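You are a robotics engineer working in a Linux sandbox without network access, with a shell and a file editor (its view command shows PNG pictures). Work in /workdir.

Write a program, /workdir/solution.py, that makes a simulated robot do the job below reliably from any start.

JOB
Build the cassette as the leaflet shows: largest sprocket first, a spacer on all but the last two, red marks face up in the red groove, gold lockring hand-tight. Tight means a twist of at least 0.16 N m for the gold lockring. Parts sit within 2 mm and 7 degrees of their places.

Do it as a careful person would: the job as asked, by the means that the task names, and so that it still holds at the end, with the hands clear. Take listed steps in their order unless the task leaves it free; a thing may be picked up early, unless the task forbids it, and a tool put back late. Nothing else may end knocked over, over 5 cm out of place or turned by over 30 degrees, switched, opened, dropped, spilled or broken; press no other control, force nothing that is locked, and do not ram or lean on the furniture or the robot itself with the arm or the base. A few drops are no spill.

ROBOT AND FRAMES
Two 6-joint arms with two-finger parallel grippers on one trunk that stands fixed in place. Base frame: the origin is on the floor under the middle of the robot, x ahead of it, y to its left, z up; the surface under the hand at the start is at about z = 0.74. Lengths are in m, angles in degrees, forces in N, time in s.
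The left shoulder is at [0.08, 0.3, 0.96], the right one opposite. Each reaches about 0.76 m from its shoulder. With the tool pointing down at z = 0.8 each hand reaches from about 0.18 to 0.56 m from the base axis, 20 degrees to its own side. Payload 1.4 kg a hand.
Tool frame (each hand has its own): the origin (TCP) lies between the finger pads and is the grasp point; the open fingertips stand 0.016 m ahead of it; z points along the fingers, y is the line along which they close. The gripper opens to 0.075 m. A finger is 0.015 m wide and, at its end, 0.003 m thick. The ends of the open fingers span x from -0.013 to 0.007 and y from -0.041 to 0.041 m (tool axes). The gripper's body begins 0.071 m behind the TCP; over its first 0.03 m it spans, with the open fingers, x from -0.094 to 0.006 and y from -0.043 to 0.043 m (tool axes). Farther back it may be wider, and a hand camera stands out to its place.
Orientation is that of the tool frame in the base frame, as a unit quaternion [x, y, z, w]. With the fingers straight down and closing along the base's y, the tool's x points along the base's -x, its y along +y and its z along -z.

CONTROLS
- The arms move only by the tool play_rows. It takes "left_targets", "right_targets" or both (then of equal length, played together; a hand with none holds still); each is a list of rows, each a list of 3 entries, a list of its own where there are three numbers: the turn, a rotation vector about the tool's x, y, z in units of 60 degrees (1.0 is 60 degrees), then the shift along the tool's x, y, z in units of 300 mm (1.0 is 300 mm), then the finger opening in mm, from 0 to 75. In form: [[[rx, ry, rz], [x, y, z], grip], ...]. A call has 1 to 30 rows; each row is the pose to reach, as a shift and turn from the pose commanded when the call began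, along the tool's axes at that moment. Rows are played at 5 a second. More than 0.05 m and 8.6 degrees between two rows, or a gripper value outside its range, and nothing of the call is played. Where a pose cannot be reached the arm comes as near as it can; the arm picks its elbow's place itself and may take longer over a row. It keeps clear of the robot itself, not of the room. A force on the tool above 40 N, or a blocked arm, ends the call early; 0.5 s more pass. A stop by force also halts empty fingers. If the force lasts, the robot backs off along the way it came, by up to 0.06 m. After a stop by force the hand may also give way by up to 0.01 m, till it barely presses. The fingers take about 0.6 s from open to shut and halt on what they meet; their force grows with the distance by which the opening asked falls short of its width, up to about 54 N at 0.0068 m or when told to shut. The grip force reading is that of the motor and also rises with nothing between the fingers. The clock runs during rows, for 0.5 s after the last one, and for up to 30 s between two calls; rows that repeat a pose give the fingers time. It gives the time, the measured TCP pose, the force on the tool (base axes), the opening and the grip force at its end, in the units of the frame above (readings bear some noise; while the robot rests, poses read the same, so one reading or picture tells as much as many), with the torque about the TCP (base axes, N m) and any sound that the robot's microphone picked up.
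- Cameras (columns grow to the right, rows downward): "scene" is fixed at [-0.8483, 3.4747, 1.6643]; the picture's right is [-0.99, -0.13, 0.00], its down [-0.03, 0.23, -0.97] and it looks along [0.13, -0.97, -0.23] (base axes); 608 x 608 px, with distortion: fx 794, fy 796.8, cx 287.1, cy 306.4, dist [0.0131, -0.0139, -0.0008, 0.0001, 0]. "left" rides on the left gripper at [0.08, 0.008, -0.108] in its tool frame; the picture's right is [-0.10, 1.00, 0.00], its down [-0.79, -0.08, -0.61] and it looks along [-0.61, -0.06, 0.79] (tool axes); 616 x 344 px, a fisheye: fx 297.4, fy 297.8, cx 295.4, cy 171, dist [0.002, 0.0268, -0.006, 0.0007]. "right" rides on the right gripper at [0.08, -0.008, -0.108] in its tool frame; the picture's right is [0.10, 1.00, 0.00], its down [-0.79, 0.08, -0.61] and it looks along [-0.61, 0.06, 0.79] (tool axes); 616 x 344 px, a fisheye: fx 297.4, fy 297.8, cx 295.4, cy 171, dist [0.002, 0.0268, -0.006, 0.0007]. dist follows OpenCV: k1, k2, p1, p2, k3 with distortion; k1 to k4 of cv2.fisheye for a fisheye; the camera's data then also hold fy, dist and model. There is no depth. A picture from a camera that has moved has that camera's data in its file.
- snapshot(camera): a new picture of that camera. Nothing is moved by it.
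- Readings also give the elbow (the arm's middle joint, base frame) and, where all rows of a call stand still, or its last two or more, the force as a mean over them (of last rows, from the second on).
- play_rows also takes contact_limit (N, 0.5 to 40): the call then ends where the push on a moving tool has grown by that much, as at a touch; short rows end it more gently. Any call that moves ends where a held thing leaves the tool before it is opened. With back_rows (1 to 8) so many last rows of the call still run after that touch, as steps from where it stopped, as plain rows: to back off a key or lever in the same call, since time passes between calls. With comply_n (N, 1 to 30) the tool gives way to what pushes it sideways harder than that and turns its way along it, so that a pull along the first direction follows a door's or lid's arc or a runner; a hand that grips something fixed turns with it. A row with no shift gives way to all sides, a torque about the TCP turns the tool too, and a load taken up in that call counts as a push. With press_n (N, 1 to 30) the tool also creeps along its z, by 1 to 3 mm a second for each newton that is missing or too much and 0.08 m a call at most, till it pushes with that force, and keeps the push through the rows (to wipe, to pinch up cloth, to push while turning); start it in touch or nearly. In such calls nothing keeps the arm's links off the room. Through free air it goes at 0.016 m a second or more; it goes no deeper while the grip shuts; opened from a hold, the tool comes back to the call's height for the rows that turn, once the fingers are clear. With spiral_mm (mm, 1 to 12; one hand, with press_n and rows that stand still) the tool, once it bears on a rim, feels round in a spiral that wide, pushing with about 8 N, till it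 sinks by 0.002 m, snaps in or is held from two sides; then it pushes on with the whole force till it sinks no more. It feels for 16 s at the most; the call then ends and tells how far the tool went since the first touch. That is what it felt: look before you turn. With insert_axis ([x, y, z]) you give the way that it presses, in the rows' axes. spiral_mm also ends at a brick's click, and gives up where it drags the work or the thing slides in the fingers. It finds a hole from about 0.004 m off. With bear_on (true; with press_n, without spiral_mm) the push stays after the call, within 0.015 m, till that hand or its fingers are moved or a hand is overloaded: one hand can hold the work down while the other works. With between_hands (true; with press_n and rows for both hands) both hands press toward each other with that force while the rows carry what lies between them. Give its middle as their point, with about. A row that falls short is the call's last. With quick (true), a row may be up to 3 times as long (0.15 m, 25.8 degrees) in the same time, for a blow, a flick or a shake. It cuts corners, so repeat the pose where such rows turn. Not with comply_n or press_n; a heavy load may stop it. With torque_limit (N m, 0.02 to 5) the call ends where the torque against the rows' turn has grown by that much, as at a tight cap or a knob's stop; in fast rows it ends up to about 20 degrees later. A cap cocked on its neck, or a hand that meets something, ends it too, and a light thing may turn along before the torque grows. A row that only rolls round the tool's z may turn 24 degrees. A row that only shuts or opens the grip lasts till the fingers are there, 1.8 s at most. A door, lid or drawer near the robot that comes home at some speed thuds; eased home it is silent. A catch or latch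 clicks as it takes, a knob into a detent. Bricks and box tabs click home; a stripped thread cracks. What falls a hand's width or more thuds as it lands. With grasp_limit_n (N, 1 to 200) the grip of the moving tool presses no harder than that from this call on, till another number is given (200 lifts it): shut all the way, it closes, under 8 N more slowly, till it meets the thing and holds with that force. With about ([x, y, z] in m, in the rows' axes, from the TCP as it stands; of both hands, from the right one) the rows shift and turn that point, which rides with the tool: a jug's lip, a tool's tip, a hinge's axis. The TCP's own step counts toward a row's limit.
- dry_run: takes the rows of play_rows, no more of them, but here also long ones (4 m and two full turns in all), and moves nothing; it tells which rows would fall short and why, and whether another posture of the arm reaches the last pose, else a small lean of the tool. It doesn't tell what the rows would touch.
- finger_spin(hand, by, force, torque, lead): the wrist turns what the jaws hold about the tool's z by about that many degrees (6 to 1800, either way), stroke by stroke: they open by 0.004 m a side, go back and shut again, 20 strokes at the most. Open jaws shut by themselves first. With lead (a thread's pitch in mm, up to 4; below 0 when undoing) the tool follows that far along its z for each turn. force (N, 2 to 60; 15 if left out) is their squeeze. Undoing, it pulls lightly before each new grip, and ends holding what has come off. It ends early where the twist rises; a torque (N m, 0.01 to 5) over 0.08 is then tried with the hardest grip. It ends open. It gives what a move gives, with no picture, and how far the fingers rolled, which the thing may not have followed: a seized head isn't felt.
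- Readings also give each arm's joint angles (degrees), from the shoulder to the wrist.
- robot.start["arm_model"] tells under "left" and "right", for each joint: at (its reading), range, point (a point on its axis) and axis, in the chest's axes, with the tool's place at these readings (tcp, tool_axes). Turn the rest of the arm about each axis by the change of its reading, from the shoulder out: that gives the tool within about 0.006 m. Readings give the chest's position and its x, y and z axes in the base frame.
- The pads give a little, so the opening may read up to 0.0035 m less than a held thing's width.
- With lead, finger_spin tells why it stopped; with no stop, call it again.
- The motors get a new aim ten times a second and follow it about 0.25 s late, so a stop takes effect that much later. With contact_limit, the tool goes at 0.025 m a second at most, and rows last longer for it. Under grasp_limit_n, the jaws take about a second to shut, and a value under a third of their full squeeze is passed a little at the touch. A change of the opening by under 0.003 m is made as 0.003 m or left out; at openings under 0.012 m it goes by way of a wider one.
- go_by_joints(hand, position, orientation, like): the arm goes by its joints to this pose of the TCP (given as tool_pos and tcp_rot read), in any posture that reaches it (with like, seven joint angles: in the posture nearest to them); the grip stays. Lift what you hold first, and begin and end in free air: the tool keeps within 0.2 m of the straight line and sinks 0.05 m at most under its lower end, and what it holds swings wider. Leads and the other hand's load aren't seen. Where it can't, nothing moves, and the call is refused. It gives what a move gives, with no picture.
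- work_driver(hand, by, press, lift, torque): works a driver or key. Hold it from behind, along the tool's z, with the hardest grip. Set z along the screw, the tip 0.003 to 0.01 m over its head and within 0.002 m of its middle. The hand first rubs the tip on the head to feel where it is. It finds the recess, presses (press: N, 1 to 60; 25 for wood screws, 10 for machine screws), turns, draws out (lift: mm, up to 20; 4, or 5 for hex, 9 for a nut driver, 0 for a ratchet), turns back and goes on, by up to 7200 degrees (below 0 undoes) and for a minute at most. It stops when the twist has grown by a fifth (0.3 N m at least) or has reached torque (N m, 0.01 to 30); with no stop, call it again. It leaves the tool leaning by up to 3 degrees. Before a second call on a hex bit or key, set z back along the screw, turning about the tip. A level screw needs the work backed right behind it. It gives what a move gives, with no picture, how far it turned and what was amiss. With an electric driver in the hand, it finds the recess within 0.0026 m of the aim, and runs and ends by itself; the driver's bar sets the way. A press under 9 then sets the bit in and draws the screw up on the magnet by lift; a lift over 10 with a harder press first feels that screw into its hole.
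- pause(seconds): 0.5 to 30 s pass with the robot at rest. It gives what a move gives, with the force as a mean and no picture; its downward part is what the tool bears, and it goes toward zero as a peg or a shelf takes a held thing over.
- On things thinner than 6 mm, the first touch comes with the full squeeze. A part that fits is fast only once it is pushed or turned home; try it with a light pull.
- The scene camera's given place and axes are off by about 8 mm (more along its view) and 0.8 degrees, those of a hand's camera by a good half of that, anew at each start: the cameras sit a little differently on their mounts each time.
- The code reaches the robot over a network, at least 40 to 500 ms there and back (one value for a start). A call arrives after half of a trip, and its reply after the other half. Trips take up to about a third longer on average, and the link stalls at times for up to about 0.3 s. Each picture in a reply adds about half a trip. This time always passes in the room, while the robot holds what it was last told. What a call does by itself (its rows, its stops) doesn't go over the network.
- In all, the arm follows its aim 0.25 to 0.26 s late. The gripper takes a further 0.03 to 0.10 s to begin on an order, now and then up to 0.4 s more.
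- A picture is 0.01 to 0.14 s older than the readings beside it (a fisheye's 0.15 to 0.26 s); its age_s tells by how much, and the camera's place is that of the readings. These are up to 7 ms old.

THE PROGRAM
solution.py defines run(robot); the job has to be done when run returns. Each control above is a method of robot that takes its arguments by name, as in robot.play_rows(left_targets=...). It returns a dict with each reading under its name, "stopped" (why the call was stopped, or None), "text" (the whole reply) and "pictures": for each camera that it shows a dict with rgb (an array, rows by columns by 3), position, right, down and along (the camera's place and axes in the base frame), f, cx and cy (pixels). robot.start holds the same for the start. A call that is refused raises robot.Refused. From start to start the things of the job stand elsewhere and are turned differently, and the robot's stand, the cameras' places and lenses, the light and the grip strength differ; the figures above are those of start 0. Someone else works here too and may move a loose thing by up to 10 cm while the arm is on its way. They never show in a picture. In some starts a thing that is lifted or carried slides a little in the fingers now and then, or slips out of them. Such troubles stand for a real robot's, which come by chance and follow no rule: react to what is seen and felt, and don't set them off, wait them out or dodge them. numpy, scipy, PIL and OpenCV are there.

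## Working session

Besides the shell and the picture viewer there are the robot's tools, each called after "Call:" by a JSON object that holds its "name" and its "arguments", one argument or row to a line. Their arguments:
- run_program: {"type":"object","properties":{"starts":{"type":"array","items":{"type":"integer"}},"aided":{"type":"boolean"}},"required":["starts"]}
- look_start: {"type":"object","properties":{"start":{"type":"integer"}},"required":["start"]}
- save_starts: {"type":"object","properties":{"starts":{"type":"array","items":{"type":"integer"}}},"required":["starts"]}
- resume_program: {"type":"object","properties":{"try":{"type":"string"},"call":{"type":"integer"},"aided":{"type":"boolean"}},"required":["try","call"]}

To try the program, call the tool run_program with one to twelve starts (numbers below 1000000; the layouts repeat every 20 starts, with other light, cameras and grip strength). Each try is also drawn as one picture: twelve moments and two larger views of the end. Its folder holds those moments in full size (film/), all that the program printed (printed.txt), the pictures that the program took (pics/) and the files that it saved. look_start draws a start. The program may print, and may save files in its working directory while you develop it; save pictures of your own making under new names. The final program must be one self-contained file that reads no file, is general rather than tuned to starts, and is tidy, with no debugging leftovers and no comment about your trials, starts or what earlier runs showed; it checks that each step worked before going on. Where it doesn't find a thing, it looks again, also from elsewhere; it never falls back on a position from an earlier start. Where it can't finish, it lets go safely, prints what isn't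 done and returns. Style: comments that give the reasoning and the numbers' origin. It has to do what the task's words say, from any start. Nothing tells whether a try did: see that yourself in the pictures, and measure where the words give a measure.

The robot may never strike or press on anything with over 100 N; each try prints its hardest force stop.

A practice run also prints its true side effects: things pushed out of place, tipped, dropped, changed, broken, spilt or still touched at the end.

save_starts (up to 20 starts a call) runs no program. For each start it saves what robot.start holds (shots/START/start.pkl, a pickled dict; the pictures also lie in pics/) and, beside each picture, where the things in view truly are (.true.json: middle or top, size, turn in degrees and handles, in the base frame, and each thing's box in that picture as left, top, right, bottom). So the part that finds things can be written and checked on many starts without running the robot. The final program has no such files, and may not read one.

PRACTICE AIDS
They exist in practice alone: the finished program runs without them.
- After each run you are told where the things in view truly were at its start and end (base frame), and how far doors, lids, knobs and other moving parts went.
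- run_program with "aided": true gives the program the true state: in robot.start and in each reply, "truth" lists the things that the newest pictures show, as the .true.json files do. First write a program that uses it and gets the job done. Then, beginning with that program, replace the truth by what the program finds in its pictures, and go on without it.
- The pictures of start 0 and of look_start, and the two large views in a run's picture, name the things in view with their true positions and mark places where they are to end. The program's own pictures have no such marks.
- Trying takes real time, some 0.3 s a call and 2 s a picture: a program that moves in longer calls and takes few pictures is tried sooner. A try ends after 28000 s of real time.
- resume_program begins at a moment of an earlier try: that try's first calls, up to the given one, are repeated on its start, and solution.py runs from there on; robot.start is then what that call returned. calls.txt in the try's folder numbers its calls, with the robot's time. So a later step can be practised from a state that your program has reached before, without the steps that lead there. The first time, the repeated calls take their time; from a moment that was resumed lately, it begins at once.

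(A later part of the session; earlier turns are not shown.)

```bash
cd /workdir && cat src/f_room.py src/g_survey.py
```

```text
# ---------------------------------------------------------------------------
# Keeping clear
# ---------------------------------------------------------------------------

# Spheres (x, y, z, radius) that cover the hand and one finger, in tool axes; from
# the given sizes and from pictures that one hand took of the other.
HAND = np.array([[-20, 20, -75, 28], [-20, -20, -75, 28], [-70, 20, -78, 30], [-70, -20, -78, 30],
                 [-44, 0, -115, 36], [-44, 0, -160, 38], [15, 0, -118, 13], [50, 0, -118, 12], [88, 0, -118, 21]], float)
FINGER = np.array([[3, 2, 11, 5], [-3, 3, -2, 10], [-10, 5, -20, 17], [-20, 8, -44, 25], [-58, 6, -54, 20]], float)
# Spheres on the arm: the two joints between which each lies, how far along, radius.
LIMBS = [(1, 2, 0.5, 45), (1, 2, 1.0, 60), (2, 3, 0.25, 60), (2, 3, 0.5, 52), (2, 3, 0.75, 45), (2, 3, 1.0, 48), (3, 4, 0.6, 38)]
BULKY = len(HAND) + len(LIMBS) + 1      # an arm's spheres end with these; before them come the fingers and the load
TRUNK = (pose(), (-200, -210, 0), (130, 210, 1100))
# The robot halts its arms when their bulky parts are within about 25 mm of each other by these spheres.
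BERTH = 28


def hand_spheres(opening):
    fingers = [sphere * (1, side, 1, 1) + (0, side * opening / 2, 0, 0) for sphere in FINGER for side in (1, -1)]
    return np.vstack([fingers, HAND])


def spheres(arm, joints, load=None, opening=None):
    """Middles and radii of the spheres that cover an arm and its load, for a stack of postures."""
    points, axes, tool = arm.hinges(joints + arm.offset)
    hand = hand_spheres(max(arm.grip, arm.opening) if opening is None else opening)
    hand = hand if load is None else np.vstack([load, hand])
    middles = [hand[:, :3] @ np.swapaxes(tool[..., :3, :3], -1, -2) + tool[..., None, :3, 3]]
    middles += [points[..., [a], :] * (1 - share) + points[..., [b], :] * share for a, b, share, _ in LIMBS]
    middles.append(points[..., [4], :] + 22 * axes[..., [4], :])          # the wrist's outer motor
    return np.concatenate(middles, -2), np.r_[hand[:, 3], [limb[3] for limb in LIMBS], 50]


def apart(own, others, berth=0, bulky=BULKY):
    """For each posture in `own`, its least distance from the other spheres; between bulky ones, less the berth."""
    gaps = norm(own[0][..., None, :] - others[0], axis=-1) - own[1][:, None] - others[1]
    gaps[..., -bulky:, -bulky:] -= berth
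    return gaps.min((-1, -2))


class Room:
    """Upright boxes (pose, low corner, high corner) that the hands stay out of."""

    def __init__(self, arms):
        self.arms = arms
        self.boxes = dict(trunk=TRUNK)
        self.load = {side: None for side in arms}
        self.fence = None               # a box inside which carried parts stay, so that they can't fall far
        self.random = np.random.default_rng(0)

    def from_boxes(self, own, lands=False):
        """For each posture in `own`, its least distance from the boxes. Fingertips that are to land may
        touch the board, and they stop 5 mm short of their aim."""
        middles, radii = own
        least = np.inf
        for name, (where, low, high) in self.boxes.items():
            local = placed(inverse(where), middles + 5 * lands * UP)
            gaps = norm(np.maximum(0, np.maximum(np.subtract(low, local), local - high)), axis=-1) - radii
            if name == "trunk":                   # the arm's root stands on it
                gaps = gaps[..., :-len(LIMBS) - 1]
            if name == "board" and lands:
                gaps = gaps[..., -BULKY - 6:]
            least = np.minimum(least, gaps.min(-1))
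        return least

    def gaps(self, arm, joints, others=None):
        """Least distances of the arm from the boxes and from the other arm (or the spheres `others`),
        and that of its load from the fence, for each posture."""
        load = self.load[arm.side]
        own = spheres(arm, joints, load)
        if others is None:
            other = next(other for other in self.arms.values() if other is not arm)
            others = spheres(other, other.joints, self.load[other.side])
        least = self.from_boxes(own)
        inside = np.full_like(least, 999)
        if load is not None:
            where, low, high = self.fence
            middle = placed(inverse(where), arm.true(joints)[..., :3, :] @ np.r_[load[:, :3].mean(0), 1])
            inside = np.minimum(middle - low, high - middle).min(-1)
        return np.stack([least, apart(own, others), inside], -1)

    def route(self, arm, goal, margins):
        """Postures that lead to the goal through free air; None if none are found."""
        start = arm.joints
        at_start, at_goal = self.gaps(arm, np.array([start, goal]))

        def free(a, b):
            way = np.linspace(a, b, int(abs(b - a).max() / 2.5) + 3)
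            # Near its ends the way may be as tight as the ends themselves are.
            need = np.minimum(at_start - 2 + 0.7 * abs(way - start).max(1, keepdims=True),
                              at_goal - 2 + 0.7 * abs(way - goal).max(1, keepdims=True))
            return (self.gaps(arm, way) >= np.minimum(need, margins)).all()

        if free(start, goal):
            return [goal]
        # Ways grow from both ends by random waypoints, which stray farther as the search goes on.
        trees = [[start]], [[goal]]
        for attempt in range(500):
            tree = trees[attempt % 2]
            near = tree[self.random.integers(len(tree))][-1]
            near = near + self.random.uniform(0, 1) ** 2 * ((goal, start)[attempt % 2] - near)
            via = np.clip(near + self.random.normal(size=6) * min(4 + attempt / 10, 25), arm.low + 4, arm.high - 4)
            if (self.gaps(arm, via) < margins).any():
                continue
            nearest = [sorted(tree, key=lambda way: norm(way[-1] - via) + 20 * len(way))[:3] for tree in trees]
            ways = [next((way + [via] for way in options if free(way[-1], via)), None) for options in nearest]
            if all(ways):
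                path, rest = [start], ways[0][1:] + ways[1][-2::-1]
                while rest:
                    skipped = next((k for k in range(len(rest) - 1, 0, -1) if free(path[-1], rest[k])), 0)
                    path, rest = path + [rest[skipped]], rest[skipped + 1:]
                return path[1:]
            for tree, way in zip(trees, ways):
                tree += [way] if way else []
        return None

    def travel(self, arm, goal, margin=20, speed=ROW_MM):
        for _ in range(3):
            # Wide margins are tried first: from the boxes, from the other arm, inside the fence.
            routes = (self.route(arm, goal, margins) for margins in ((margin, 35, 0), (margin, 18, 0), (margin, 18, -40), (10, 10, -300)))
            path = next(filter(None, routes), None)
            if path is None:
                raise Trouble(f"the {arm.side} arm finds no free way")
            if len(path) > 1: say("route", len(path), round(sum(map(norm, np.diff([arm.joints] + path, axis=0)))), round(norm(goal - arm.joints)), np.min([self.gaps(arm, np.linspace(a, b, 30)).min(0) for a, b in zip([arm.joints] + path, path)], 0))  #D
            if arm.follow(path, speed, rest=3):
                return
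            if arm.stopped:
                break
        raise Trouble(f"the {arm.side} hand was stopped on its way: {arm.stopped or 'the other arm is too near'}")


def hand_pose(place, heading, dip, roll):
    """Tool pointing along a heading and dipping below the level. At roll 0 the
    camera hangs below it; at roll 90 the camera is on its left."""
    ahead = level(heading) * np.cos(np.radians(dip)) - UP * np.sin(np.radians(dip))
    left = level(heading + 90)
    return frame(place, ahead, np.cross(left, ahead) * np.cos(np.radians(roll)) + left * np.sin(np.radians(roll)))


def reach(arm, goal, margin=4):
    """The posture, elbow up, that puts the tool at the goal; None if there is none."""
    bearing = azimuth(goal[:3, 3] - 150 * goal[:3, 2] - arm.points[0])
    ahead, left = level(bearing), level(bearing + 90)
    dip = np.degrees(np.arctan2(-goal[2, 2], goal[:3, 2] @ ahead))
    swing = np.degrees(np.arcsin(np.clip(goal[:3, 2] @ left, -1, 1)))
    # The right arm's joints read as the mirror image of the left arm's.
    seed = np.clip([-bearing * arm.outward, 40, 90, dip - 40, 90 + swing * arm.outward, 0], arm.low + 5, arm.high - 5)
    now = arm.tool(seed)
    seed[5] = -arm.outward * np.degrees(np.arctan2(goal[:3, 0] @ now[:3, 1], goal[:3, 0] @ now[:3, 0]))
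    return arm.solve(goal, np.clip(seed, arm.low + 5, arm.high - 5), margin)


def leaned(arm, tool, turn, most=30):
    """The pose turned about the fingertips, `turn` at a time, till the arm reaches it."""
    for count in range(most):
        result = moved(tool, turn=count * turn, about=placed(tool, (0, 0, TIP_Z)))
        if reach(arm, result, 2.5) is not None:
            return result
    raise Trouble(f"the {arm.side} hand can't reach {tool[:3, 3].round()}")


def watching_posture(room, arm, target, holding, busy, far=150, berth=BERTH, side=UP):
    """A posture from which the arm's camera looks steeply down on the target, past the spheres
    `holding` of the other arm and clear of all those, `busy`, that it will pass through.
    Found by sampling round the best so far."""
    middles, radii = holding
    # The search begins with the camera on top of the hand, looking down.
    mean, spread = np.array([15, 52, 48, 40, 65, 108.0]), np.full(6, 15.0)
    for _ in range(14):
        joints = np.clip(mean + spread * room.random.normal(size=(250, 6)), arm.low + 3, arm.high - 3)
        cameras = arm.true(joints) @ arm.mount
        sight = target - cameras[:, :3, 3]
        distance, ray = norm(sight, axis=1), unit(sight)
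        right, down, along = np.einsum("ni,nij->jn", ray, cameras[:, :3, :3])
        sideways, downward = np.degrees(np.arctan2(right, along)), np.degrees(np.arcsin(down))
        # The line of sight ends short of the fingers that hold the part.
        line = target - ray[:, None] * np.array([45, 70, 95, 120, 150])[:, None]
        free = (norm(line[:, :, None] - middles, axis=3) - radii).min((1, 2))
        cost = (np.degrees(np.arccos(-ray @ side)) + abs(distance - far) / 6
                # The picture spans 55 degrees to a side and 32 up; the hand's own fingers fill its lower middle.
                + 3 * np.clip(abs(sideways) - 40, 0, None) + 3 * np.clip(-downward - 17, 0, None)
                + 3 * np.clip(downward + 19 - 0.9 * abs(sideways), 0, None)
                + 2 * np.clip(10 - free, 0, None) + 2 * np.clip((22, berth, 0) - room.gaps(arm, joints, busy), 0, None).sum(1))
        best = joints[np.argsort(cost)[:20]]
        mean, spread = best.mean(0), 1.25 * best.std(0) + 0.3
    return best[0]


# ---------------------------------------------------------------------------
# The survey: where things are, and how the arms' readings err
# ---------------------------------------------------------------------------

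# Degrees by which each joint may lie anywhere in its slack, from picture to picture.
SLACK = np.array([0.15, 0.08, 0.08, 0.15, 0.15, 0.2])


def clusters(sightings, radius, least):
    """Groups of sightings (picture, pixel, place) that agree on a place, largest first."""
    groups, left = [], list(sightings)
    while left:
        places = np.array([place for _, _, place in left])
        near = norm(places[:, None] - places, axis=2) < radius
        middle = np.median(places[near[near.sum(1).argmax()]], axis=0)
        gaps = norm(places - middle, axis=1)
        # One sighting to a picture: the nearest.
        group = {left[i][0]: left[i][1] for i in np.argsort(-gaps) if gaps[i] < radius}
        if len(group) < least:
            break
        groups.append(Landmark(middle, group))
        left = [entry for entry, gap in zip(left, gaps) if gap >= radius]
    return groups


class Landmark:
    def __init__(self, place, pixels, blur=0.5):
        self.place, self.pixels, self.blur = np.array(place, float), pixels, blur


def on_plane(pictures, find, height):
    return [(picture, pixel, picture.on_level(pixel, height)) for picture in pictures for pixel in find(picture)]


def adjust(arms, pictures, landmarks, rises=()):
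    """Bundle adjustment of the arms' errors and the landmarks' places.

    `rises` lists (landmark, landmark, height of the second above the first)."""
    # For each arm: the joints' offsets (the tool is given as off by 2 to 6 degrees),
    # their slack, the camera's tilt on its mount, and its focal length. For each
    # picture: what friction leaves of the slack, joint by joint.
    arm_spread = np.r_[2, [5] * 3, 3, 3, [0.02] * 3, [0.3] * 3, [0.5] * 3, 0.004]
    spread = np.r_[arm_spread, arm_spread, np.tile(SLACK, len(pictures)), [40] * 3 * len(landmarks)]
    values = np.zeros(len(spread))
    first_landmark = 32 + 6 * len(pictures)
    starts = np.array([landmark.place for landmark in landmarks])
    for tolerance in (40, 20, 10, 5, 3, 2, 2, 2):
        system, slope = np.diag(spread ** -2.0), values / spread ** 2
        places = starts + values[first_landmark:].reshape(-1, 3)
        for number, arm in enumerate(arms.values()):
            own = values[16 * number:16 * number + 16]
            arm.offset, arm.play, arm.focal = own[:6].copy(), own[6:12].copy(), 1 + own[15]
            arm.mount = pose((0, 0, TIP_Z), own[12:15]) @ pose((0, 0, -TIP_Z)) @ arm.finger_mount
        for number, picture in enumerate(pictures):
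            arm, slack = picture.arm, 32 + 6 * number + np.arange(6)
            picture.correct(values[slack])
            seen = [k for k, landmark in enumerate(landmarks) if picture in landmark.pixels]
            pivots, axes, tool = arm.hinges(picture.joints + arm.errors(picture.joints))
            pivots, axes = np.vstack([pivots, [placed(tool, (0, 0, TIP_Z))] * 3]), np.vstack([axes, tool[:3, :3].T])
            sides = arm.weight_side(picture.joints)
            for k in seen:
                pixel = picture.project(places[k])
                by_place = (picture.project(places[k] + 0.1 * np.eye(3)) - pixel).T / 0.1
                by_turn = -by_place @ np.radians(np.cross(axes, places[k] - pivots)).T
                rows = np.c_[by_turn[:, :6], by_turn[:, :6] * sides, by_turn[:, 6:], pixel - picture.centre,
                             by_turn[:, :6], by_place] / landmarks[k].blur
                miss = (pixel - landmarks[k].pixels[picture]) / landmarks[k].blur
                weight = 1 / (1 + (norm(miss) / tolerance) ** 2)
                used = np.r_[16 * list(arms).index(arm.side) + np.arange(16), slack, first_landmark + 3 * k + np.arange(3)]
                system[np.ix_(used, used)] += weight * rows.T @ rows
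                slope[used] += weight * rows.T @ miss
        for lower, upper, rise in rises:
            pair = np.array([landmarks.index(lower), landmarks.index(upper)])
            used, row = first_landmark + 3 * pair + 2, np.array([-1, 1]) / 0.3
            system[np.ix_(used, used)] += np.outer(row, row)
            slope[used] += row * (row @ places[pair, 2] - rise / 0.3)
        values -= np.linalg.solve(system, slope)
    for landmark, place in zip(landmarks, places):
        landmark.place = place


def crossing_rays(pictures, spots, allowed):
    """Places at which the rays to the spots of at least three pictures meet."""
    owners = [picture for picture in pictures for _ in spots[picture]]
    pixels = [pixel for picture in pictures for pixel in spots[picture]]
    if len(pixels) < 3:
        return []
    eyes = np.array([picture.camera[:3, 3] for picture in owners])
    rays = np.array([picture.rays(pixel) for picture, pixel in zip(owners, pixels)])
    a, b = np.triu_indices(len(rays), 1)
    across = np.cross(rays[a], rays[b])
    size = np.maximum((across ** 2).sum(1), 1e-9)
    depth = (np.cross(eyes[b] - eyes[a], rays[b]) * across).sum(1) / size
    places = eyes[a] + depth[:, None] * rays[a]
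    good = (size > 0.01) & (depth > 50) & (abs(((eyes[b] - eyes[a]) * across).sum(1)) < 2 * np.sqrt(size))
    places = places[good & allowed(places)]
    gaps = norm(np.cross(places[:, None] - eyes, rays), axis=2)
    found = []
    while len(places):
        best = np.clip(1 - (gaps / 2.0) ** 2, 0, 1).sum(1).argmax()
        agree = np.flatnonzero(gaps[best] < 2.0)
        if len({owners[i] for i in agree}) < 3:
            break
        flattening = np.eye(3) - rays[agree, :, None] * rays[agree, None, :]
        found.append(np.linalg.solve(flattening.sum(0), np.einsum("nij,nj->i", flattening, eyes[agree])))
        gaps[:, agree] = 99
        gaps[norm(places - places[best], axis=1) < 15] = 99
    return found


def triangles(picture):
    """Red spots on blue: the triangle on the hub's stand."""
    return [pixel for pixel, around in picture.red_spots() if around[2] > 1.3 * around[0] + 5]


def white_discs(pictures, height, radius, tolerance):
    return on_plane(pictures, lambda picture: picture.round_patches(
        picture.rgb.min(2), range(60, 230, 20), height, radius, tolerance), height)


def gold_rings(pictures, height, tolerance):
    return on_plane(pictures, lambda picture: picture.round_patches(
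        picture.goldness(), (0.4, 0.5, 0.6), height, LOCKRING_RADIUS + 0.5, tolerance, 0.08), height)


def largest(name, sightings, radius):
    groups = clusters(sightings, radius, 2)
    if not groups:
        raise Trouble(f"the {name} wasn't seen")
    return groups[0]


class Board:
    """The loose board that carries the hub, the pegs and the racks.

    `hub` has its origin on the axis at the top of the freehub body, z up, and x
    pointing away from the red groove. All other places are kept in that frame."""

    def __init__(self, arms, pictures):
        # The gold ring and the stand's red triangle are one of a kind, so they can be
        # told from picture to picture while the cameras are still centimetres off.
        guess = TABLE_Z + 28
        ring = largest("lockring", gold_rings(pictures, guess, 0.35), 70)
        triangle = largest("hub stand", on_plane(pictures, triangles, guess), 70)
        ring.blur = 1.5                           # its outline takes in its side
        adjust(arms, pictures, [ring, triangle], [(triangle, ring, 0)])
        for _ in range(2):
            pegs = clusters(white_discs(pictures, triangle.place[2] - TRIANGLE_ABOVE_PEGS, PEG_RADIUS, 0.17), 18, 3)
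            for peg in pegs:
                peg.blur = 0.3
            rises = [(peg, triangle, TRIANGLE_ABOVE_PEGS) for peg in pegs]
            adjust(arms, pictures, [ring, triangle] + pegs, rises)
            rise = HUB_ABOVE_PEGS - TRIANGLE_ABOVE_PEGS
            cap = largest("hub", [entry for entry in white_discs(pictures, triangle.place[2] + rise, CAP_RADIUS, 0.25)
                                  if 25 < norm((entry[2] - triangle.place)[:2]) < 55], 10)
            adjust(arms, pictures, [ring, triangle, cap] + pegs, rises + [(triangle, cap, rise)])
        misses = [norm(picture.project(peg.place) - pixel) for peg in pegs for picture, pixel in peg.pixels.items()]
        say("pegs", len(pegs), len(misses), np.percentile(misses, [50, 90, 100]))  #D
        if len(pegs) != SPACERS + 1 or np.percentile(misses, 90) > 2:
            raise Trouble("the pictures don't agree on the pegs")
        self.hub = frame(cap.place, UP, cap.place - triangle.place)
        local = inverse(self.hub)
        self.triangle, self.lockring = placed(local, triangle.place), placed(local, ring.place)
        # The spacers are black; the peg with the lightest ring round it holds the smallest sprocket.
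        pegs.sort(key=lambda peg: np.median([
            np.median(picture.sample(picture.project(peg.place + 20 * level(np.arange(0, 360, 15)))[None]))
            for picture in peg.pixels]))
        self.pegs = [placed(local, peg.place) for peg in pegs]
        self.marks = self.racked_marks(pictures)
        self.groove_seen = False

    def racked_marks(self, pictures):
        """The red mark of each racked sprocket. They stand on one floor, so a mark's height tells the size."""
        def over_board(places):
            local = placed(inverse(self.hub), places)
            return ((local[:, 2] > -HUB_ABOVE_PEGS + 20) & (local[:, 2] < -50) & (local[:, 0] < 100)
                    & (abs(local[:, 1]) > 150) & (norm(local[:, :2], axis=1) < 400))

        spots = {picture: [pixel for pixel, _ in picture.red_spots()] for picture in pictures}
        marks = sorted((placed(inverse(self.hub), mark) for mark in crossing_rays(pictures, spots, over_board)),
                       key=lambda place: -place[2])
        floors = [mark[2] - MARK_RADIUS - pitch_radius(teeth) for teeth, mark in zip(RACKED, marks)]
        say("floors", len(marks), np.array(floors))  #D
        if len(marks) != len(RACKED) or np.ptp(floors) > 9:
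            raise Trouble("not all sprockets were seen in their racks")
        return dict(zip(RACKED, marks))

    def rack_pose(self, mark):
        """A racked sprocket stands with its mark on top and its marked face toward the robot."""
        return frame(mark - MARK_RADIUS * UP, -self.hub[:3, 0], -UP)

    def refind(self, pictures):
        """Find the moved board by the pattern of its pegs and its triangle; tells whether it was found."""
        height, pattern = self.hub[2, 3] - HUB_ABOVE_PEGS, np.array(self.pegs + [self.triangle])
        sightings = white_discs(pictures, height, PEG_RADIUS, 0.17) + on_plane(pictures, triangles, height + TRIANGLE_ABOVE_PEGS)
        seen = np.array([place[:2] for _, _, place in sightings]).reshape(-1, 2)
        if len(seen) < 12:
            return False
        options = []
        for turn in range(-45, 46):
            origins = seen[:, None] - placed(pose(turn=turn * UP), pattern)[:, :2]
            gaps = norm(origins.reshape(-1, 1, 1, 2) - origins, axis=3)
            best = np.clip(1 - (gaps.min(2) / 9) ** 2, 0, 1).sum(1)
            options.append((best.max(), turn, origins[gaps[best.argmax()] < 9], (gaps[best.argmax()] < 9).any(0).sum()))
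        score, turn, origins, matched = max(options, key=lambda option: option[0])
        hub = pose(np.r_[origins.mean(0), self.hub[2, 3]], turn * UP)
        say("refind", len(seen), round(score, 1), matched, difference(hub, self.hub))  #D
        # The pegs stand in rows of three, so four of them also fit with the board one peg off.
        if matched < 6:
            return False
        self.hub = hub
        return True

    def see_hub(self, picture):
        """The hub's pose as a picture from above shows it, from its cap and the white pegs; None if it isn't there."""
        discs = np.vstack([circle(PEG_RADIUS, 0, 24, 1, middle=peg) for peg in self.pegs])
        hub, support = find(picture, discs, self.hub, (4, 4, 1.5, 0.7, 0.7, 1.5), 12, (5, 3, 2, 1.5))
        cap, cap_support = find(picture, circle(CAP_RADIUS, 0, 32, 1), hub, (3, 3, 4, 0.01, 0.01, 0.01), 10)
        hub = onto_pixel(picture, hub, (0, 0, 0), picture.project(cap[:3, 3]))
        say("see_hub", difference(hub, self.hub), round(support, 2), round(cap_support, 2), difference(cap, hub)[2].round(1))  #D
        # The stack and the hands hide many of the pegs.
        if support < 0.25 or cap_support < 0.7:
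            return None
        if not self.groove_seen:
            # One of the flange's 16 light spoke holes is in line with the groove; they
            # give its direction far better than the triangle does.
            angles = np.arange(0, 360, 1.5)
            shades = picture.sample(picture.project(placed(hub, 25.67 * level(angles) - 40.6 * UP))[None])[0].sum(1)
            turn = pose(turn=np.degrees(np.angle(shades @ np.exp(16j * np.radians(angles)))) / 16 * UP)
            say("yaw", azimuth(turn[:3, 0]))  #D
            hub, self.hub, self.groove_seen = hub @ turn, self.hub @ turn, True
            for place in [*self.pegs, *self.marks.values(), self.lockring, self.triangle]:
                place[:] = placed(inverse(turn), place)
        return hub


def find_mount(arm, opened, shut):
    """Where the camera truly sits on the hand, from the dark fingers against a light background.

    The shut fingers give the direction to their tips, the open ones the distance."""
    views = [(opened, finger_outline(OPEN)), (shut, finger_outline(0))]
    opened.camera = shut.camera = arm.given_mount
    tips = pose((0, 0, TIP_Z))
    aligned, _ = slid(*views[1], np.eye(4), 35)
    sight = unit(placed(aligned, RIDGE[0]) - arm.given_mount[:3, 3])
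    starts = [moved(aligned, sight * depth) for depth in np.arange(-30, 31.0)]
    start = max(starts, key=lambda where: Edges(*views[0], where, 2.5).trust.sum())
    views = [(picture, outline - np.r_[tips[:3, 3], np.zeros(7)]) for picture, outline in views]
    where, support = fit(views, tips, (6, 4, 6, 0.4, 0.4, 0.4), start @ tips, (8, 6, 4, 3, 2, 1.5))
    if support > 0.7:
        arm.finger_mount = tips @ inverse(where) @ arm.given_mount
    say("mount", support)  #D
    return support > 0.7
```

```bash
cd /workdir && cat src/h_parts.py src/i_bench.py src/j_picks.py
```

```text
# ---------------------------------------------------------------------------
# The parts, and the ways to hold them
# ---------------------------------------------------------------------------

# A hand can't reach the top of the hub pointing straight down, and with less
# dip than this its camera would touch the board at the pegs.
DIP = 45


class Part:
    """A part's frame has its origin in the middle of its top face, z up, and x away from its red mark."""

    def __init__(self, name, radius, thickness, outline, teeth=0, rim_hold=None):
        self.name, self.radius, self.thickness, self.outline, self.teeth = name, radius, thickness, outline, teeth
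        self.plain = teeth_outline(teeth) if teeth else outline      # what shows alike on both faces, at any turn
        self.flip = pose((0, 0, -min(thickness, FLANGE)), (180, 0, 0))
        self.rim_hold = rim_hold    # depth and height for `rim_grip`; None for parts that are held by their faces
        self.firm = 0               # the opening asked for a firm grip
        self.peg = None             # where it is kept, in the hub's frame, if not in a rack
        self.marked = True          # whether the mark's place in this frame has been seen
        self.arm = None             # the arm that holds it
        self.grip = None            # the tool's pose in the part's frame
        self.ready = False          # whether that grip serves at the hub
        self.lost_at = None         # where it last was in a hand

    def spheres(self):
        middles = placed(inverse(self.grip), 0.7 * self.radius * level(np.arange(0, 360, 30)))
        return np.c_[middles, np.full(len(middles), 0.3 * self.radius + 1)]

    def in_hand(self):
        return self.arm.true() @ inverse(self.grip)


def sprocket(teeth):
    name, radius = f"{teeth}-tooth sprocket", pitch_radius(teeth) + TOOTH_TIP
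    outline = np.vstack([bore_outline(), teeth_outline(teeth)])
    if teeth == SMALLEST:
        return Part(name, radius, SMALLEST_THICKNESS, outline, teeth, (1, 5))
    return Part(name, radius, SPROCKET_THICKNESS, outline, teeth)


def spacer():
    outline = np.vstack([circle(SPACER_RADIUS, 0, 48, -1), circle(SPACER_BORE, 0, 48, -1, True)])
    part = Part("spacer", SPACER_RADIUS, SPACER_THICKNESS, outline, rim_hold=(1.5, 5))
    part.firm = 33                  # 5 mm short of its width between the pads: about 30 N
    return part


def lockring():
    outline = np.vstack([circle(LOCKRING_RADIUS, 0, 48), circle(LOCKRING_BORE, 0, 24, 1, True)])
    return Part("lockring", LOCKRING_RADIUS, LOCKRING_HEIGHT, outline, rim_hold=(2.5, 4.5))


def rim_grip(heading, dip, depth, height=5):
    """The tool's pose in a part's frame for a grip across its rim, `depth` below its top face.

    The hand dips, so a corner of each pad is lowest; the rim is held `height` above it."""
    tool = hand_pose((0, 0, 0), heading, dip, 0)
    slope = np.tan(np.radians(dip))
    ahead = np.clip((slope - 1 / slope) / 2, -1.5, 7 / height)
    contact = placed(tool, PAD_CORNER) + height * (UP + ahead * level(heading))
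    return moved(tool, -contact - depth * UP)


def face_grip(part, roll):
    """The tool's pose for pinching a sprocket's faces on the side of its mark. The pads take
    its outer 18 mm, but stay outside the spacer on which it is to be laid."""
    tips = max(part.radius - 18, SPACER_RADIUS + 1)
    return frame((-tips - TIP_Z, 0, -part.thickness / 2), (1, 0, 0), np.array([0, roll, 0.0]))


class Hold:
    """A way to take a part that lies free or is in the other hand."""

    def __init__(self, steps, face, opening, width, final, lands):
        self.steps = steps          # tool poses in the part's frame: the first for a look, the last for the grip
        self.grip = steps[-1]
        self.face = face            # the pose, in the part's frame, of the face that the look shows
        self.opening, self.width = opening, width
        self.final = final          # whether it leaves the bore and the underside free for the hub
        self.lands = lands          # whether the fingertips come down on what the part lies on


def holds(part):
    """All holds of a part: by its faces, across its rim, or with one finger in its bore."""
    shapes = []                     # grip, shifts of the steps before it, opening, width, final, lands
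    if part.teeth:
        for roll in (1, -1):
            grip = face_grip(part, roll)
            tips = -placed(grip, (0, 0, TIP_Z))[0]
            out = tips - part.radius - 14
            # The camera is in the plane of the pads, so the hand has to stand beside the sprocket to see it.
            shifts = [(tips, 0, 100), (out, 0, 45), (out, 0, 0)]
            shapes.append((grip, shifts, 24, part.thickness, not part.rim_hold, False))
    above = [45 * UP, 20 * UP]
    if part.rim_hold:
        for dip in (DIP, 60, 75, 90):
            grip = rim_grip(0, dip, *part.rim_hold) if dip == DIP else rim_grip(0, dip, part.rim_hold[0], 3)
            shapes.append((grip, above, 2 * part.radius + 16, 2 * part.radius, dip == DIP, True))
    else:
        # The pad is flat and the bore is round, so the inner finger stays 2 mm short of the tabs.
        inner = TAB_RADIUS - 2
        for dip in (65, 78, 90):
            for side in (1, -1):
                grip = moved(rim_grip(0, dip, part.thickness / 2, 3), (0, side * (inner + part.radius) / 2, 0))
                shapes.append((grip, above, part.radius - inner + 19, part.radius - inner, False, True))
    # A pad that comes between two teeth of the smallest sprocket would slide into the gap.
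    headings = range(0, 360, 30 if part.teeth == SMALLEST else 15)
    return [Hold([face @ pose(turn=heading * UP) @ moved(grip, shift) for shift in shifts + [(0, 0, 0)]],
                 face, opening, width, final and (face is not part.flip or not lands), lands)
            for grip, shifts, opening, width, final, lands in shapes
            for face in (np.eye(4), part.flip) for heading in headings]


def with_mark(picture, part, face):
    """The pose of a sprocket's face, turned to suit its red mark; None if this face shows none."""
    eye = placed(inverse(face), picture.camera[:3, 3])
    for pixel, _ in picture.red_spots():
        ray = picture.rays(pixel) @ face[:3, :3]
        spot = eye - ray * eye[2] / ray[2]
        if abs(norm(spot) - (SMALLEST_MARK_RADIUS if part.teeth == SMALLEST else MARK_RADIUS)) < 3.5:
            # The mark is in line with a tooth, and the teeth give the direction more exactly.
            turn = azimuth(spot) - wrapped(azimuth(spot) - 180, 360 / part.teeth)
            say("mark at", round(norm(spot), 1), round(azimuth(spot) - turn, 1))  #D
            return face @ pose(turn=(turn + 180) * UP)
    return None


def by_bore(picture, part, face):
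    """The pose of a sprocket's face, turned by whole teeth till the tabs of its bore fit best."""
    turns = [face @ pose(turn=tooth * 360 / part.teeth * UP) for tooth in range(part.teeth)]
    return max(turns, key=lambda turned: matched(picture, bore_outline(), turned, 1)[0])


def ring_colours(picture, where, radius):
    """The colours that the picture shows along a circle round a pose's z axis."""
    return picture.sample(picture.project(placed(where, radius * level(np.arange(0, 360, 10))))[None])[0]


# ---------------------------------------------------------------------------
# The bench: both arms, the board, and how far the work has come
# ---------------------------------------------------------------------------

# Tool place, heading, dip and roll of the left hand's survey pictures (the right one's are
# mirrored). They cover the table in front of the robot and turn every joint widely.
VIEWS = [((300, 260, 910), 0, 72, 0), ((320, 170, 910), 20, 70, 0), ((330, 150, 900), 30, 70, 30),
         ((370, 160, 910), 20, 60, 30), ((380, 180, 940), 10, 40, 60), ((370, 120, 910), -30, 70, -30),
         ((320, 120, 930), -70, 50, -60), ((600, -30, 1010), -40, 50, -120), ((590, -40, 980), -30, 50, 90),
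         ((430, 20, 970), 40, 30, -150)]


class Bench:
    def __init__(self, robot):
        self.arms = {side: Arm(robot, side) for side in ("left", "right")}
        self.room = Room(self.arms)
        self.board = self.leaflet = None
        self.racked = set(RACKED)       # the sprockets that still stand in their racks
        self.spacers = []               # the pegs that still have their spacers
        self.top = -BODY_LENGTH         # of the stack, from the top of the freehub body
        self.carried = None             # the part that is in a hand
        self.pulled = 0.0               # how far the board has been drawn toward the robot

    def other(self, arm):
        return self.arms["right" if arm.side == "left" else "left"]

    def nearer(self, place):
        """The arm on whose side of the board a place (in the hub's frame) lies."""
        return self.arms["left" if place[1] > 0 else "right"]

    def floor(self):
        """The pose of the board's top, under the hub."""
        return self.board.hub @ pose((0, 0, -HUB_ABOVE_PEGS - PEG_HEIGHT))

    def go(self, arm, tool, margin=18, speed=ROW_MM):
        posture = reach(arm, tool, 2)
        if posture is None:
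            raise Trouble(f"the {arm.side} hand can't reach {tool[:3, 3].round()}")
        self.room.travel(arm, posture, margin, speed)

    def park(self, arm):
        tool = hand_pose((380, 380 * arm.outward, 1000), 0, 45, 0)
        if norm(difference(tool, arm.true())) > 30:
            self.go(arm, tool, 25)

    def carry(self, part, arm=None, grip=None, ready=False):
        """Note that the arm now holds the part; with no arm, that nothing does."""
        if part.arm is not None:
            part.lost_at = part.in_hand()[:3, 3]
        part.arm, part.grip, part.ready = arm, grip, ready
        self.carried = None if arm is None else part
        self.room.load = {side: part.spheres() if holder is arm else None for side, holder in self.arms.items()}

    # --- finding the work

    def expect_anywhere(self):
        """While the board's place isn't known, the hands keep out of all the room that the work may take."""
        self.room.boxes = dict(trunk=TRUNK, racks=(pose(), (0, -900, 0), (1500, 900, 840)),
                               hub=(pose(), (430, -400, 0), (1500, 400, 920)),
                               leaflet=(pose((615, 0, 745), (0, LEAFLET_LEAN, 0)), (0, -230, -50), (300, 230, 310)))

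    def views(self, arm, aside=0):
        side = arm.outward
        for place, heading, dip, roll in VIEWS:
            tool = hand_pose(np.add(place, (0, aside, 0)) * (1, side, 1), heading * side, dip, roll * side)
            if reach(arm, tool, 2) is not None:
                self.go(arm, tool, 30)
                yield arm.look()

    def survey(self):
        """Find the cameras on their mounts, then the board and the arms' errors."""
        self.expect_anywhere()
        for arm in self.arms.values():
            arm.slide(moved(arm.true(), (-40, 0, 90)), speed=30)
            # The dark fingers are seen against the wall; another heading gives another piece of it.
            for heading in (0, 20, -20):
                arm.grip = OPEN
                self.go(arm, hand_pose((400, 380 * arm.outward, 1050), heading, 10, 0), 30)
                opened = arm.look()
                arm.set_grip(0)
                if find_mount(arm, opened, arm.look()):
                    break
        for aside in (0, 30, -25):
            pictures = []
            for arm in self.arms.values():
                arm.forget_errors()
                pictures += self.views(arm, aside)
                self.park(arm)
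            try:
                self.board = Board(self.arms, pictures)
                break
            except Trouble as trouble:
                print(f"Looking again: {trouble}.")
        else:
            raise Trouble("the work wasn't found")
        self.spacers = self.board.pegs[:SPACERS]
        self.leaflet = self.board.hub @ pose(LEAFLET_FOOT, (0, LEAFLET_LEAN, 0))
        say("hub", self.board.hub[:3, 3], azimuth(self.board.hub[:3, 0]), self.board.pegs[-1], [arm.offset for arm in self.arms.values()])  #D
        self.furnish()

    def refind_board(self, *arms):
        """The board is loose. Look for it anew with these arms' cameras, from one place after another."""
        self.expect_anywhere()
        try:
            pictures = []
            for arm in arms:
                for picture in self.views(arm):
                    pictures.append(picture)
                    if self.board.refind(pictures):
                        return
                self.park(arm)
            raise Trouble("the board wasn't found again")
        finally:
            self.furnish()

    def furnish(self):
        """Tell the room where the work stands."""
        board = self.board
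        hub, peg_z = board.hub, -HUB_ABOVE_PEGS
        boxes = dict(trunk=TRUNK, board=(hub, (-900, -900, -900), (900, 900, peg_z - PEG_HEIGHT)),
                     plate=(hub, (-55, -65, -900), (55, 65, peg_z + 3)), hub=(hub, (-28, -28, -900), (28, 28, -BODY_LENGTH)),
                     body=(hub, (-17, -17, -900), (17, 17, 0)), leaflet=(self.leaflet, (0, -180, -50), (200, 180, 310)))
        for number, place in enumerate(board.pegs + [board.lockring]):
            boxes["peg", number] = (hub, place - (20, 20, 20), place + (20, 20, 2))
        if self.top > -BODY_LENGTH:
            # Two squares, turned against each other, stand for the round stack.
            for turn in (0, 45):
                boxes["stack", turn] = (hub @ pose(turn=turn * UP), (-55, -55, -BODY_LENGTH), (55, 55, min(self.top, -25)))
        for teeth in self.racked:
            radius = pitch_radius(teeth) + TOOTH_TIP
            boxes[teeth] = (board.rack_pose(placed(hub, board.marks[teeth])), (-radius, -radius, -5), (radius, radius, 5))
        for teeth, (x, y, _) in board.marks.items():
            boxes["rack", teeth] = (hub, (x - 7, y - 29, -900), (x + 7, y + 29, peg_z + 7))
        self.room.boxes, self.room.fence = boxes, (hub, (-160, -255, -900), (50, 255, 60))

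    def scan(self, target, far, side=UP):
        """A picture of a place from about so far away, and from as near to that side as can be."""
        arm = self.nearer(placed(inverse(self.board.hub), target))
        other = self.other(arm)
        arm.grip = other.grip = 0
        self.park(other)
        others = spheres(other, other.joints)
        posture = watching_posture(self.room, arm, target, others, others, far, side=side)
        sight = (arm.true(posture) @ arm.mount)[:3, 3] - target  #D
        say("scan", target, round(np.degrees(np.arccos(unit(sight) @ side))), round(norm(sight)))  #D
        self.room.travel(arm, posture)
        return arm.look()

    # --- moving the board

    def shift_board(self, distance):
        """Slide the board along x, each hand holding the nearest rack on its side from above."""
        board, starts, way = self.board, {}, np.array([np.sign(distance), 0, 0])
        for arm in self.arms.values():
            rack = min((mark for mark in board.marks.values() if self.nearer(mark) is arm), key=lambda mark: mark[0])
            tips = placed(self.floor(), (rack[0], rack[1], 7))
            tool = frame(tips + TIP_Z * UP, -UP, -arm.outward * board.hub[:3, 1])
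            arm.grip = RACK_THICKNESS + 24
            self.go(arm, moved(tool, 95 * UP))
            arm.slide(arm.led(moved(tool, 20 * UP)), speed=12)
            arm.lower_to(tool, 2.5)
            arm.set_grip(0)
            say("holds", arm.opening, arm.squeeze, difference(arm.true(), tool))  #D
            if abs(arm.opening - RACK_THICKNESS) > 6:
                raise Trouble("the board's rack isn't in the fingers")
            starts[arm] = arm.true()

        def gone(arm):
            return difference(arm.true(), starts[arm])[:3] @ way

        # Each hand's force grows till its side of the board keeps up; together they need about 14 N.
        forces, aim = {arm: 4.0 for arm in starts}, 0
        for _ in range(30):
            if min(map(gone, starts)) > abs(distance) - 4 or max(forces.values()) > 25:
                break
            for arm in starts:
                forces[arm] += np.clip((aim - gone(arm) - 2) / 4, -2, 2)
            aim = min(min(map(gone, starts)) + 16, abs(distance))
            for arm in starts:
                arm.follow([arm.pushing(moved(starts[arm], aim * way), forces[arm] * way)], speed=5)
            say("shift", round(aim), [(round(forces[arm], 1), difference(arm.true(), starts[arm]).round(1).tolist(), arm.force) for arm in starts])  #D
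        before, board.hub = board.hub, moved(board.hub, np.mean([gone(arm) for arm in starts]) * way)
        self.furnish()
        try:
            # The arms relax before the fingers open, or they would spring against the racks.
            for arm in starts:
                arm.slide(moved(starts[arm], difference(arm.true(), starts[arm])[:3] * (1, 1, 0)), speed=8)
            for arm in starts:
                arm.set_grip(RACK_THICKNESS + 24)
                arm.slide(moved(arm.true(), 95 * UP), speed=12)
            for arm in starts:
                self.park(arm)
            self.refind_board(*reversed(starts))
        finally:
            self.pulled += before[0, 3] - board.hub[0, 3]


# ---------------------------------------------------------------------------
# Taking the parts from their racks and pegs
# ---------------------------------------------------------------------------

def hub_headings(bench, arm):
    """The first and the last heading, going clockwise, from which a dipping hand reaches the top of the hub."""
    top = bench.board.hub[:3, 3]
    good = [heading for heading in range(-120, 121, 5) if all(
        reach(arm, moved(rim_grip(heading, DIP, 0), top + rise * UP), 6) is not None for rise in (-10, 35))]
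    if not good:
        raise Trouble(f"the {arm.side} hand can't reach the hub")
    return max(good), min(good)


def usual_grip(bench, arm, part):
    """The grip that suits this arm best at the hub."""
    if not part.rim_hold:
        return face_grip(part, arm.outward)
    # The lockring is set on from where the longest clockwise stroke begins.
    heading = hub_headings(bench, arm)[0] - 5 if part.name == "lockring" else -30 * arm.outward
    return rim_grip(heading, DIP, *part.rim_hold)


def pick_racked(bench, part):
    """Pinch a standing sprocket from above, over its mark, and draw it out of its slot."""
    board = bench.board
    arm, mark = bench.nearer(board.marks[part.teeth]), placed(board.hub, board.marks[part.teeth])
    grip, ahead, left = usual_grip(bench, arm, part), board.hub[:3, 0], board.hub[:3, 1]

    def above(tool, rise, back=0):
        return leaned(arm, moved(tool, rise * UP - back * ahead), -left)

    arm.grip = 24
    bench.go(arm, above(board.rack_pose(mark) @ grip, 45, 85))
    picture = arm.look()
    seen = [picture.on_level(pixel, mark[2]) for pixel, _ in picture.red_spots()]
    found = min(seen, key=lambda place: norm(place - mark), default=None)
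    say("mark", None if found is None else found - mark)  #D
    if found is None or norm(found - mark) > 25:
        raise Trouble(f"the {part.name} isn't in its rack")
    tool = above(board.rack_pose(found) @ grip, 0)
    arm.slide(above(tool, 45), above(tool, 22), speed=15)
    arm.lower_to(tool, 1.8)
    say("at pick", difference(arm.true(), tool), np.degrees(np.arccos(-tool[2, 2])).round())  #D
    arm.set_grip(0)
    held = arm.true()
    say("gripped", arm.opening, arm.squeeze, difference(held, tool))  #D
    # The slot lets the sprocket lean by just a degree; rocking it keeps it from binding.
    arm.slide(*[above(moved(held, 1.5 * (-1) ** k * ahead, 0.5 * (-1) ** (k // 2) * UP), 3 * k) for k in range(1, 9)], speed=4)
    say("lifted", arm.opening, arm.force, difference(arm.true(), held)[2])  #D
    if difference(arm.true(), held)[2] < 10:
        raise Trouble(f"the {part.name} sticks in its rack")
    arm.slide(above(tool, 45), speed=6)
    if not arm.holds():
        raise Trouble(f"the {part.name} isn't in the fingers")
    bench.carry(part, arm, grip, True)


def roomiest_turn(bench, arm, place, grip):
    """How a round part on a peg is best thought of as turned, to leave the hand with this grip most room."""
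    def room_at(heading):
        joints = reach(arm, moved(rim_grip(heading, DIP, 0), place + 14 * UP), 6)
        return -99 if joints is None else min(bench.room.gaps(arm, joints)[:2].min(), 25) - abs(heading + 20 * arm.outward) / 10

    return pose(place, (max(range(-60, 61, 10), key=room_at) - azimuth(grip[:3, 2])) * UP)


def lift_by_rim(bench, arm, part, where, grip, light=0):
    """Take a part off its peg, shutting the fingers to `light` at first."""
    tool = where @ grip
    arm.slide(arm.led(moved(tool, 15 * UP)))
    arm.lower_to(tool, 1.2)
    say("at pick", difference(arm.true(), tool))  #D
    arm.set_grip(light)
    say("gripped", arm.opening, arm.squeeze, difference(arm.true(), tool))  #D
    arm.slide(moved(arm.true(), 22 * UP), speed=3)
    say("lifted", arm.opening, arm.squeeze, difference(arm.true(), tool)[2], arm.force)  #D
    if difference(arm.true(), tool)[2] < 8:
        raise Trouble(f"the {part.name} sticks on its peg")
    arm.set_grip(part.firm)
    arm.slide(moved(tool, 50 * UP))
    say("firm", arm.opening, arm.squeeze)  #D
    if not arm.holds():
        raise Trouble(f"the {part.name} isn't in the fingers")
    bench.carry(part, arm, grip, True)


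def pick_spacer(bench, part):
    arm = bench.nearer(part.peg)
    grip = usual_grip(bench, arm, part)
    where = roomiest_turn(bench, arm, placed(bench.board.hub, part.peg), grip)
    arm.grip = 2 * part.radius + 16
    bench.go(arm, moved(where @ grip, 45 * UP), 15)
    # The white peg shows far more clearly than the black spacer round it.
    found, support = find(arm.look(), circle(PEG_RADIUS, 0, 48, 1), where, (4, 4, 1.5, 0.3, 0.3, 0.01), 16)
    say("peg", difference(found, where), round(support, 2))  #D
    if support < 0.5:
        raise Trouble("a spacer's peg isn't where it was")
    # At full squeeze the pads sink in by 2 mm and would hold the peg's foot too, which is
    # nearly as wide as the spacer. So they squeeze firmly only once they are above it.
    lift_by_rim(bench, arm, part, frame(found[:3, 3] - 0.5 * UP, UP, where[:3, 0]), grip, 38)


def see_lockring(bench, arm, part, where, grip, rise):
    """Go above the lockring and find the level pose of its top."""
    arm.grip = 2 * part.radius + 16
    bench.go(arm, moved(where @ grip, rise * UP), 12)
    # From aslant the flange's lower edge shows too, and would be taken for the upper one.
    heading = azimuth(grip[:3, 2])
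    outline = np.vstack([part.outline, arc(part.radius, heading + 110, heading + 250, 16, height=-FLANGE)])
    picture = arm.look()
    found, support = find(picture, outline, where, (4, 4, 1, 0.3, 0.3, 0.01), 22)
    note(picture, outline, found)  #D
    say("lockring", difference(found, where), support)  #D
    if support < 0.4:
        raise Trouble("the lockring isn't where it was")
    return frame(found[:3, 3], UP, where[:3, 0])


def pick_lockring(bench, part):
    arm = bench.nearer(part.peg)
    grip = usual_grip(bench, arm, part)
    where = roomiest_turn(bench, arm, placed(bench.board.hub, (*part.peg[:2], LOCKRING_ABOVE_PEGS - HUB_ABOVE_PEGS)), grip)
    lift_by_rim(bench, arm, part, see_lockring(bench, arm, part, where, grip, 45), grip)


def see_smallest(bench, arm, part, grip):
    """Go above the smallest sprocket and find its pose on its peg."""
    middle = placed(bench.board.hub, bench.board.pegs[-1]) + 1.5 * UP
    arm.grip = OPEN - 5
    bench.go(arm, moved(pose(middle) @ grip, 45 * UP), 15)
    picture = arm.look()
    guesses = [pose(middle + rise * UP, turn * UP) for turn in range(0, 30, 5) for rise in (-8, 0, 8)]
    score, found = hunt(picture, part.plain, guesses, 30, (4, 4, 5, 0.5, 0.5, 5))
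    note(picture, part.plain, found)  #D
    say("smallest", difference(found, pose(middle)), score)  #D
    found = with_mark(picture, part, found) if score > 0.45 else None
    if found is None:
        raise Trouble(f"the {part.name} isn't on its peg")
    return frame(found[:3, 3], UP, found[:3, 0])


def turn_smallest(bench):
    """The smallest sprocket lies flat, and its mark has to point toward the groove's side before a
    dipping hand can bring it to the hub. An upright hand turns it on its peg, while the hub is still bare."""
    part, board = sprocket(SMALLEST), bench.board
    arm = bench.nearer(board.pegs[-1])
    middle = azimuth(placed(board.hub, board.pegs[-1]) - arm.points[0])
    for _ in range(4):
        where = see_smallest(bench, arm, part, hand_pose((0, 0, 15), middle, 90, 0))
        turn = wrapped(azimuth(board.hub[:3, 0]) - azimuth(where[:3, 0]))
        if abs(turn) < 20:
            return
        # Each pad takes two teeth; its middle is 3 mm off the tool's axis.
        heading = middle - turn / 2
        heading += wrapped(azimuth(where[:3, 0]) + 15 - heading, 30)
        tool = hand_pose(where[:3, 3] + (TIP_Z - 8) * UP - 3 * level(heading), heading, 90, 0)
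        arm.slide(moved(tool, 45 * UP, turn / 4 * UP), moved(tool, 30 * UP), speed=20)
        arm.slide(arm.led(moved(tool, 15 * UP)))
        arm.lower_to(tool, 1.2)
        arm.set_grip(0)
        say("gripped", arm.opening, arm.squeeze, difference(arm.true(), tool))  #D
        arm.try_slide(*[moved(tool, -3 * UP, share * turn * UP, where[:3, 3]) for share in np.arange(1, 13) / 12], speed=25)
        say("turned", arm.opening, arm.squeeze, difference(arm.true(), tool))  #D
        arm.set_grip(OPEN - 5)
        arm.slide(moved(arm.true(), 50 * UP))
    raise Trouble(f"the {part.name} doesn't turn on its peg")


def pick_smallest(bench, part):
    arm = bench.nearer(part.peg)
    grip = usual_grip(bench, arm, part)
    lift_by_rim(bench, arm, part, see_smallest(bench, arm, part, grip), grip)
```

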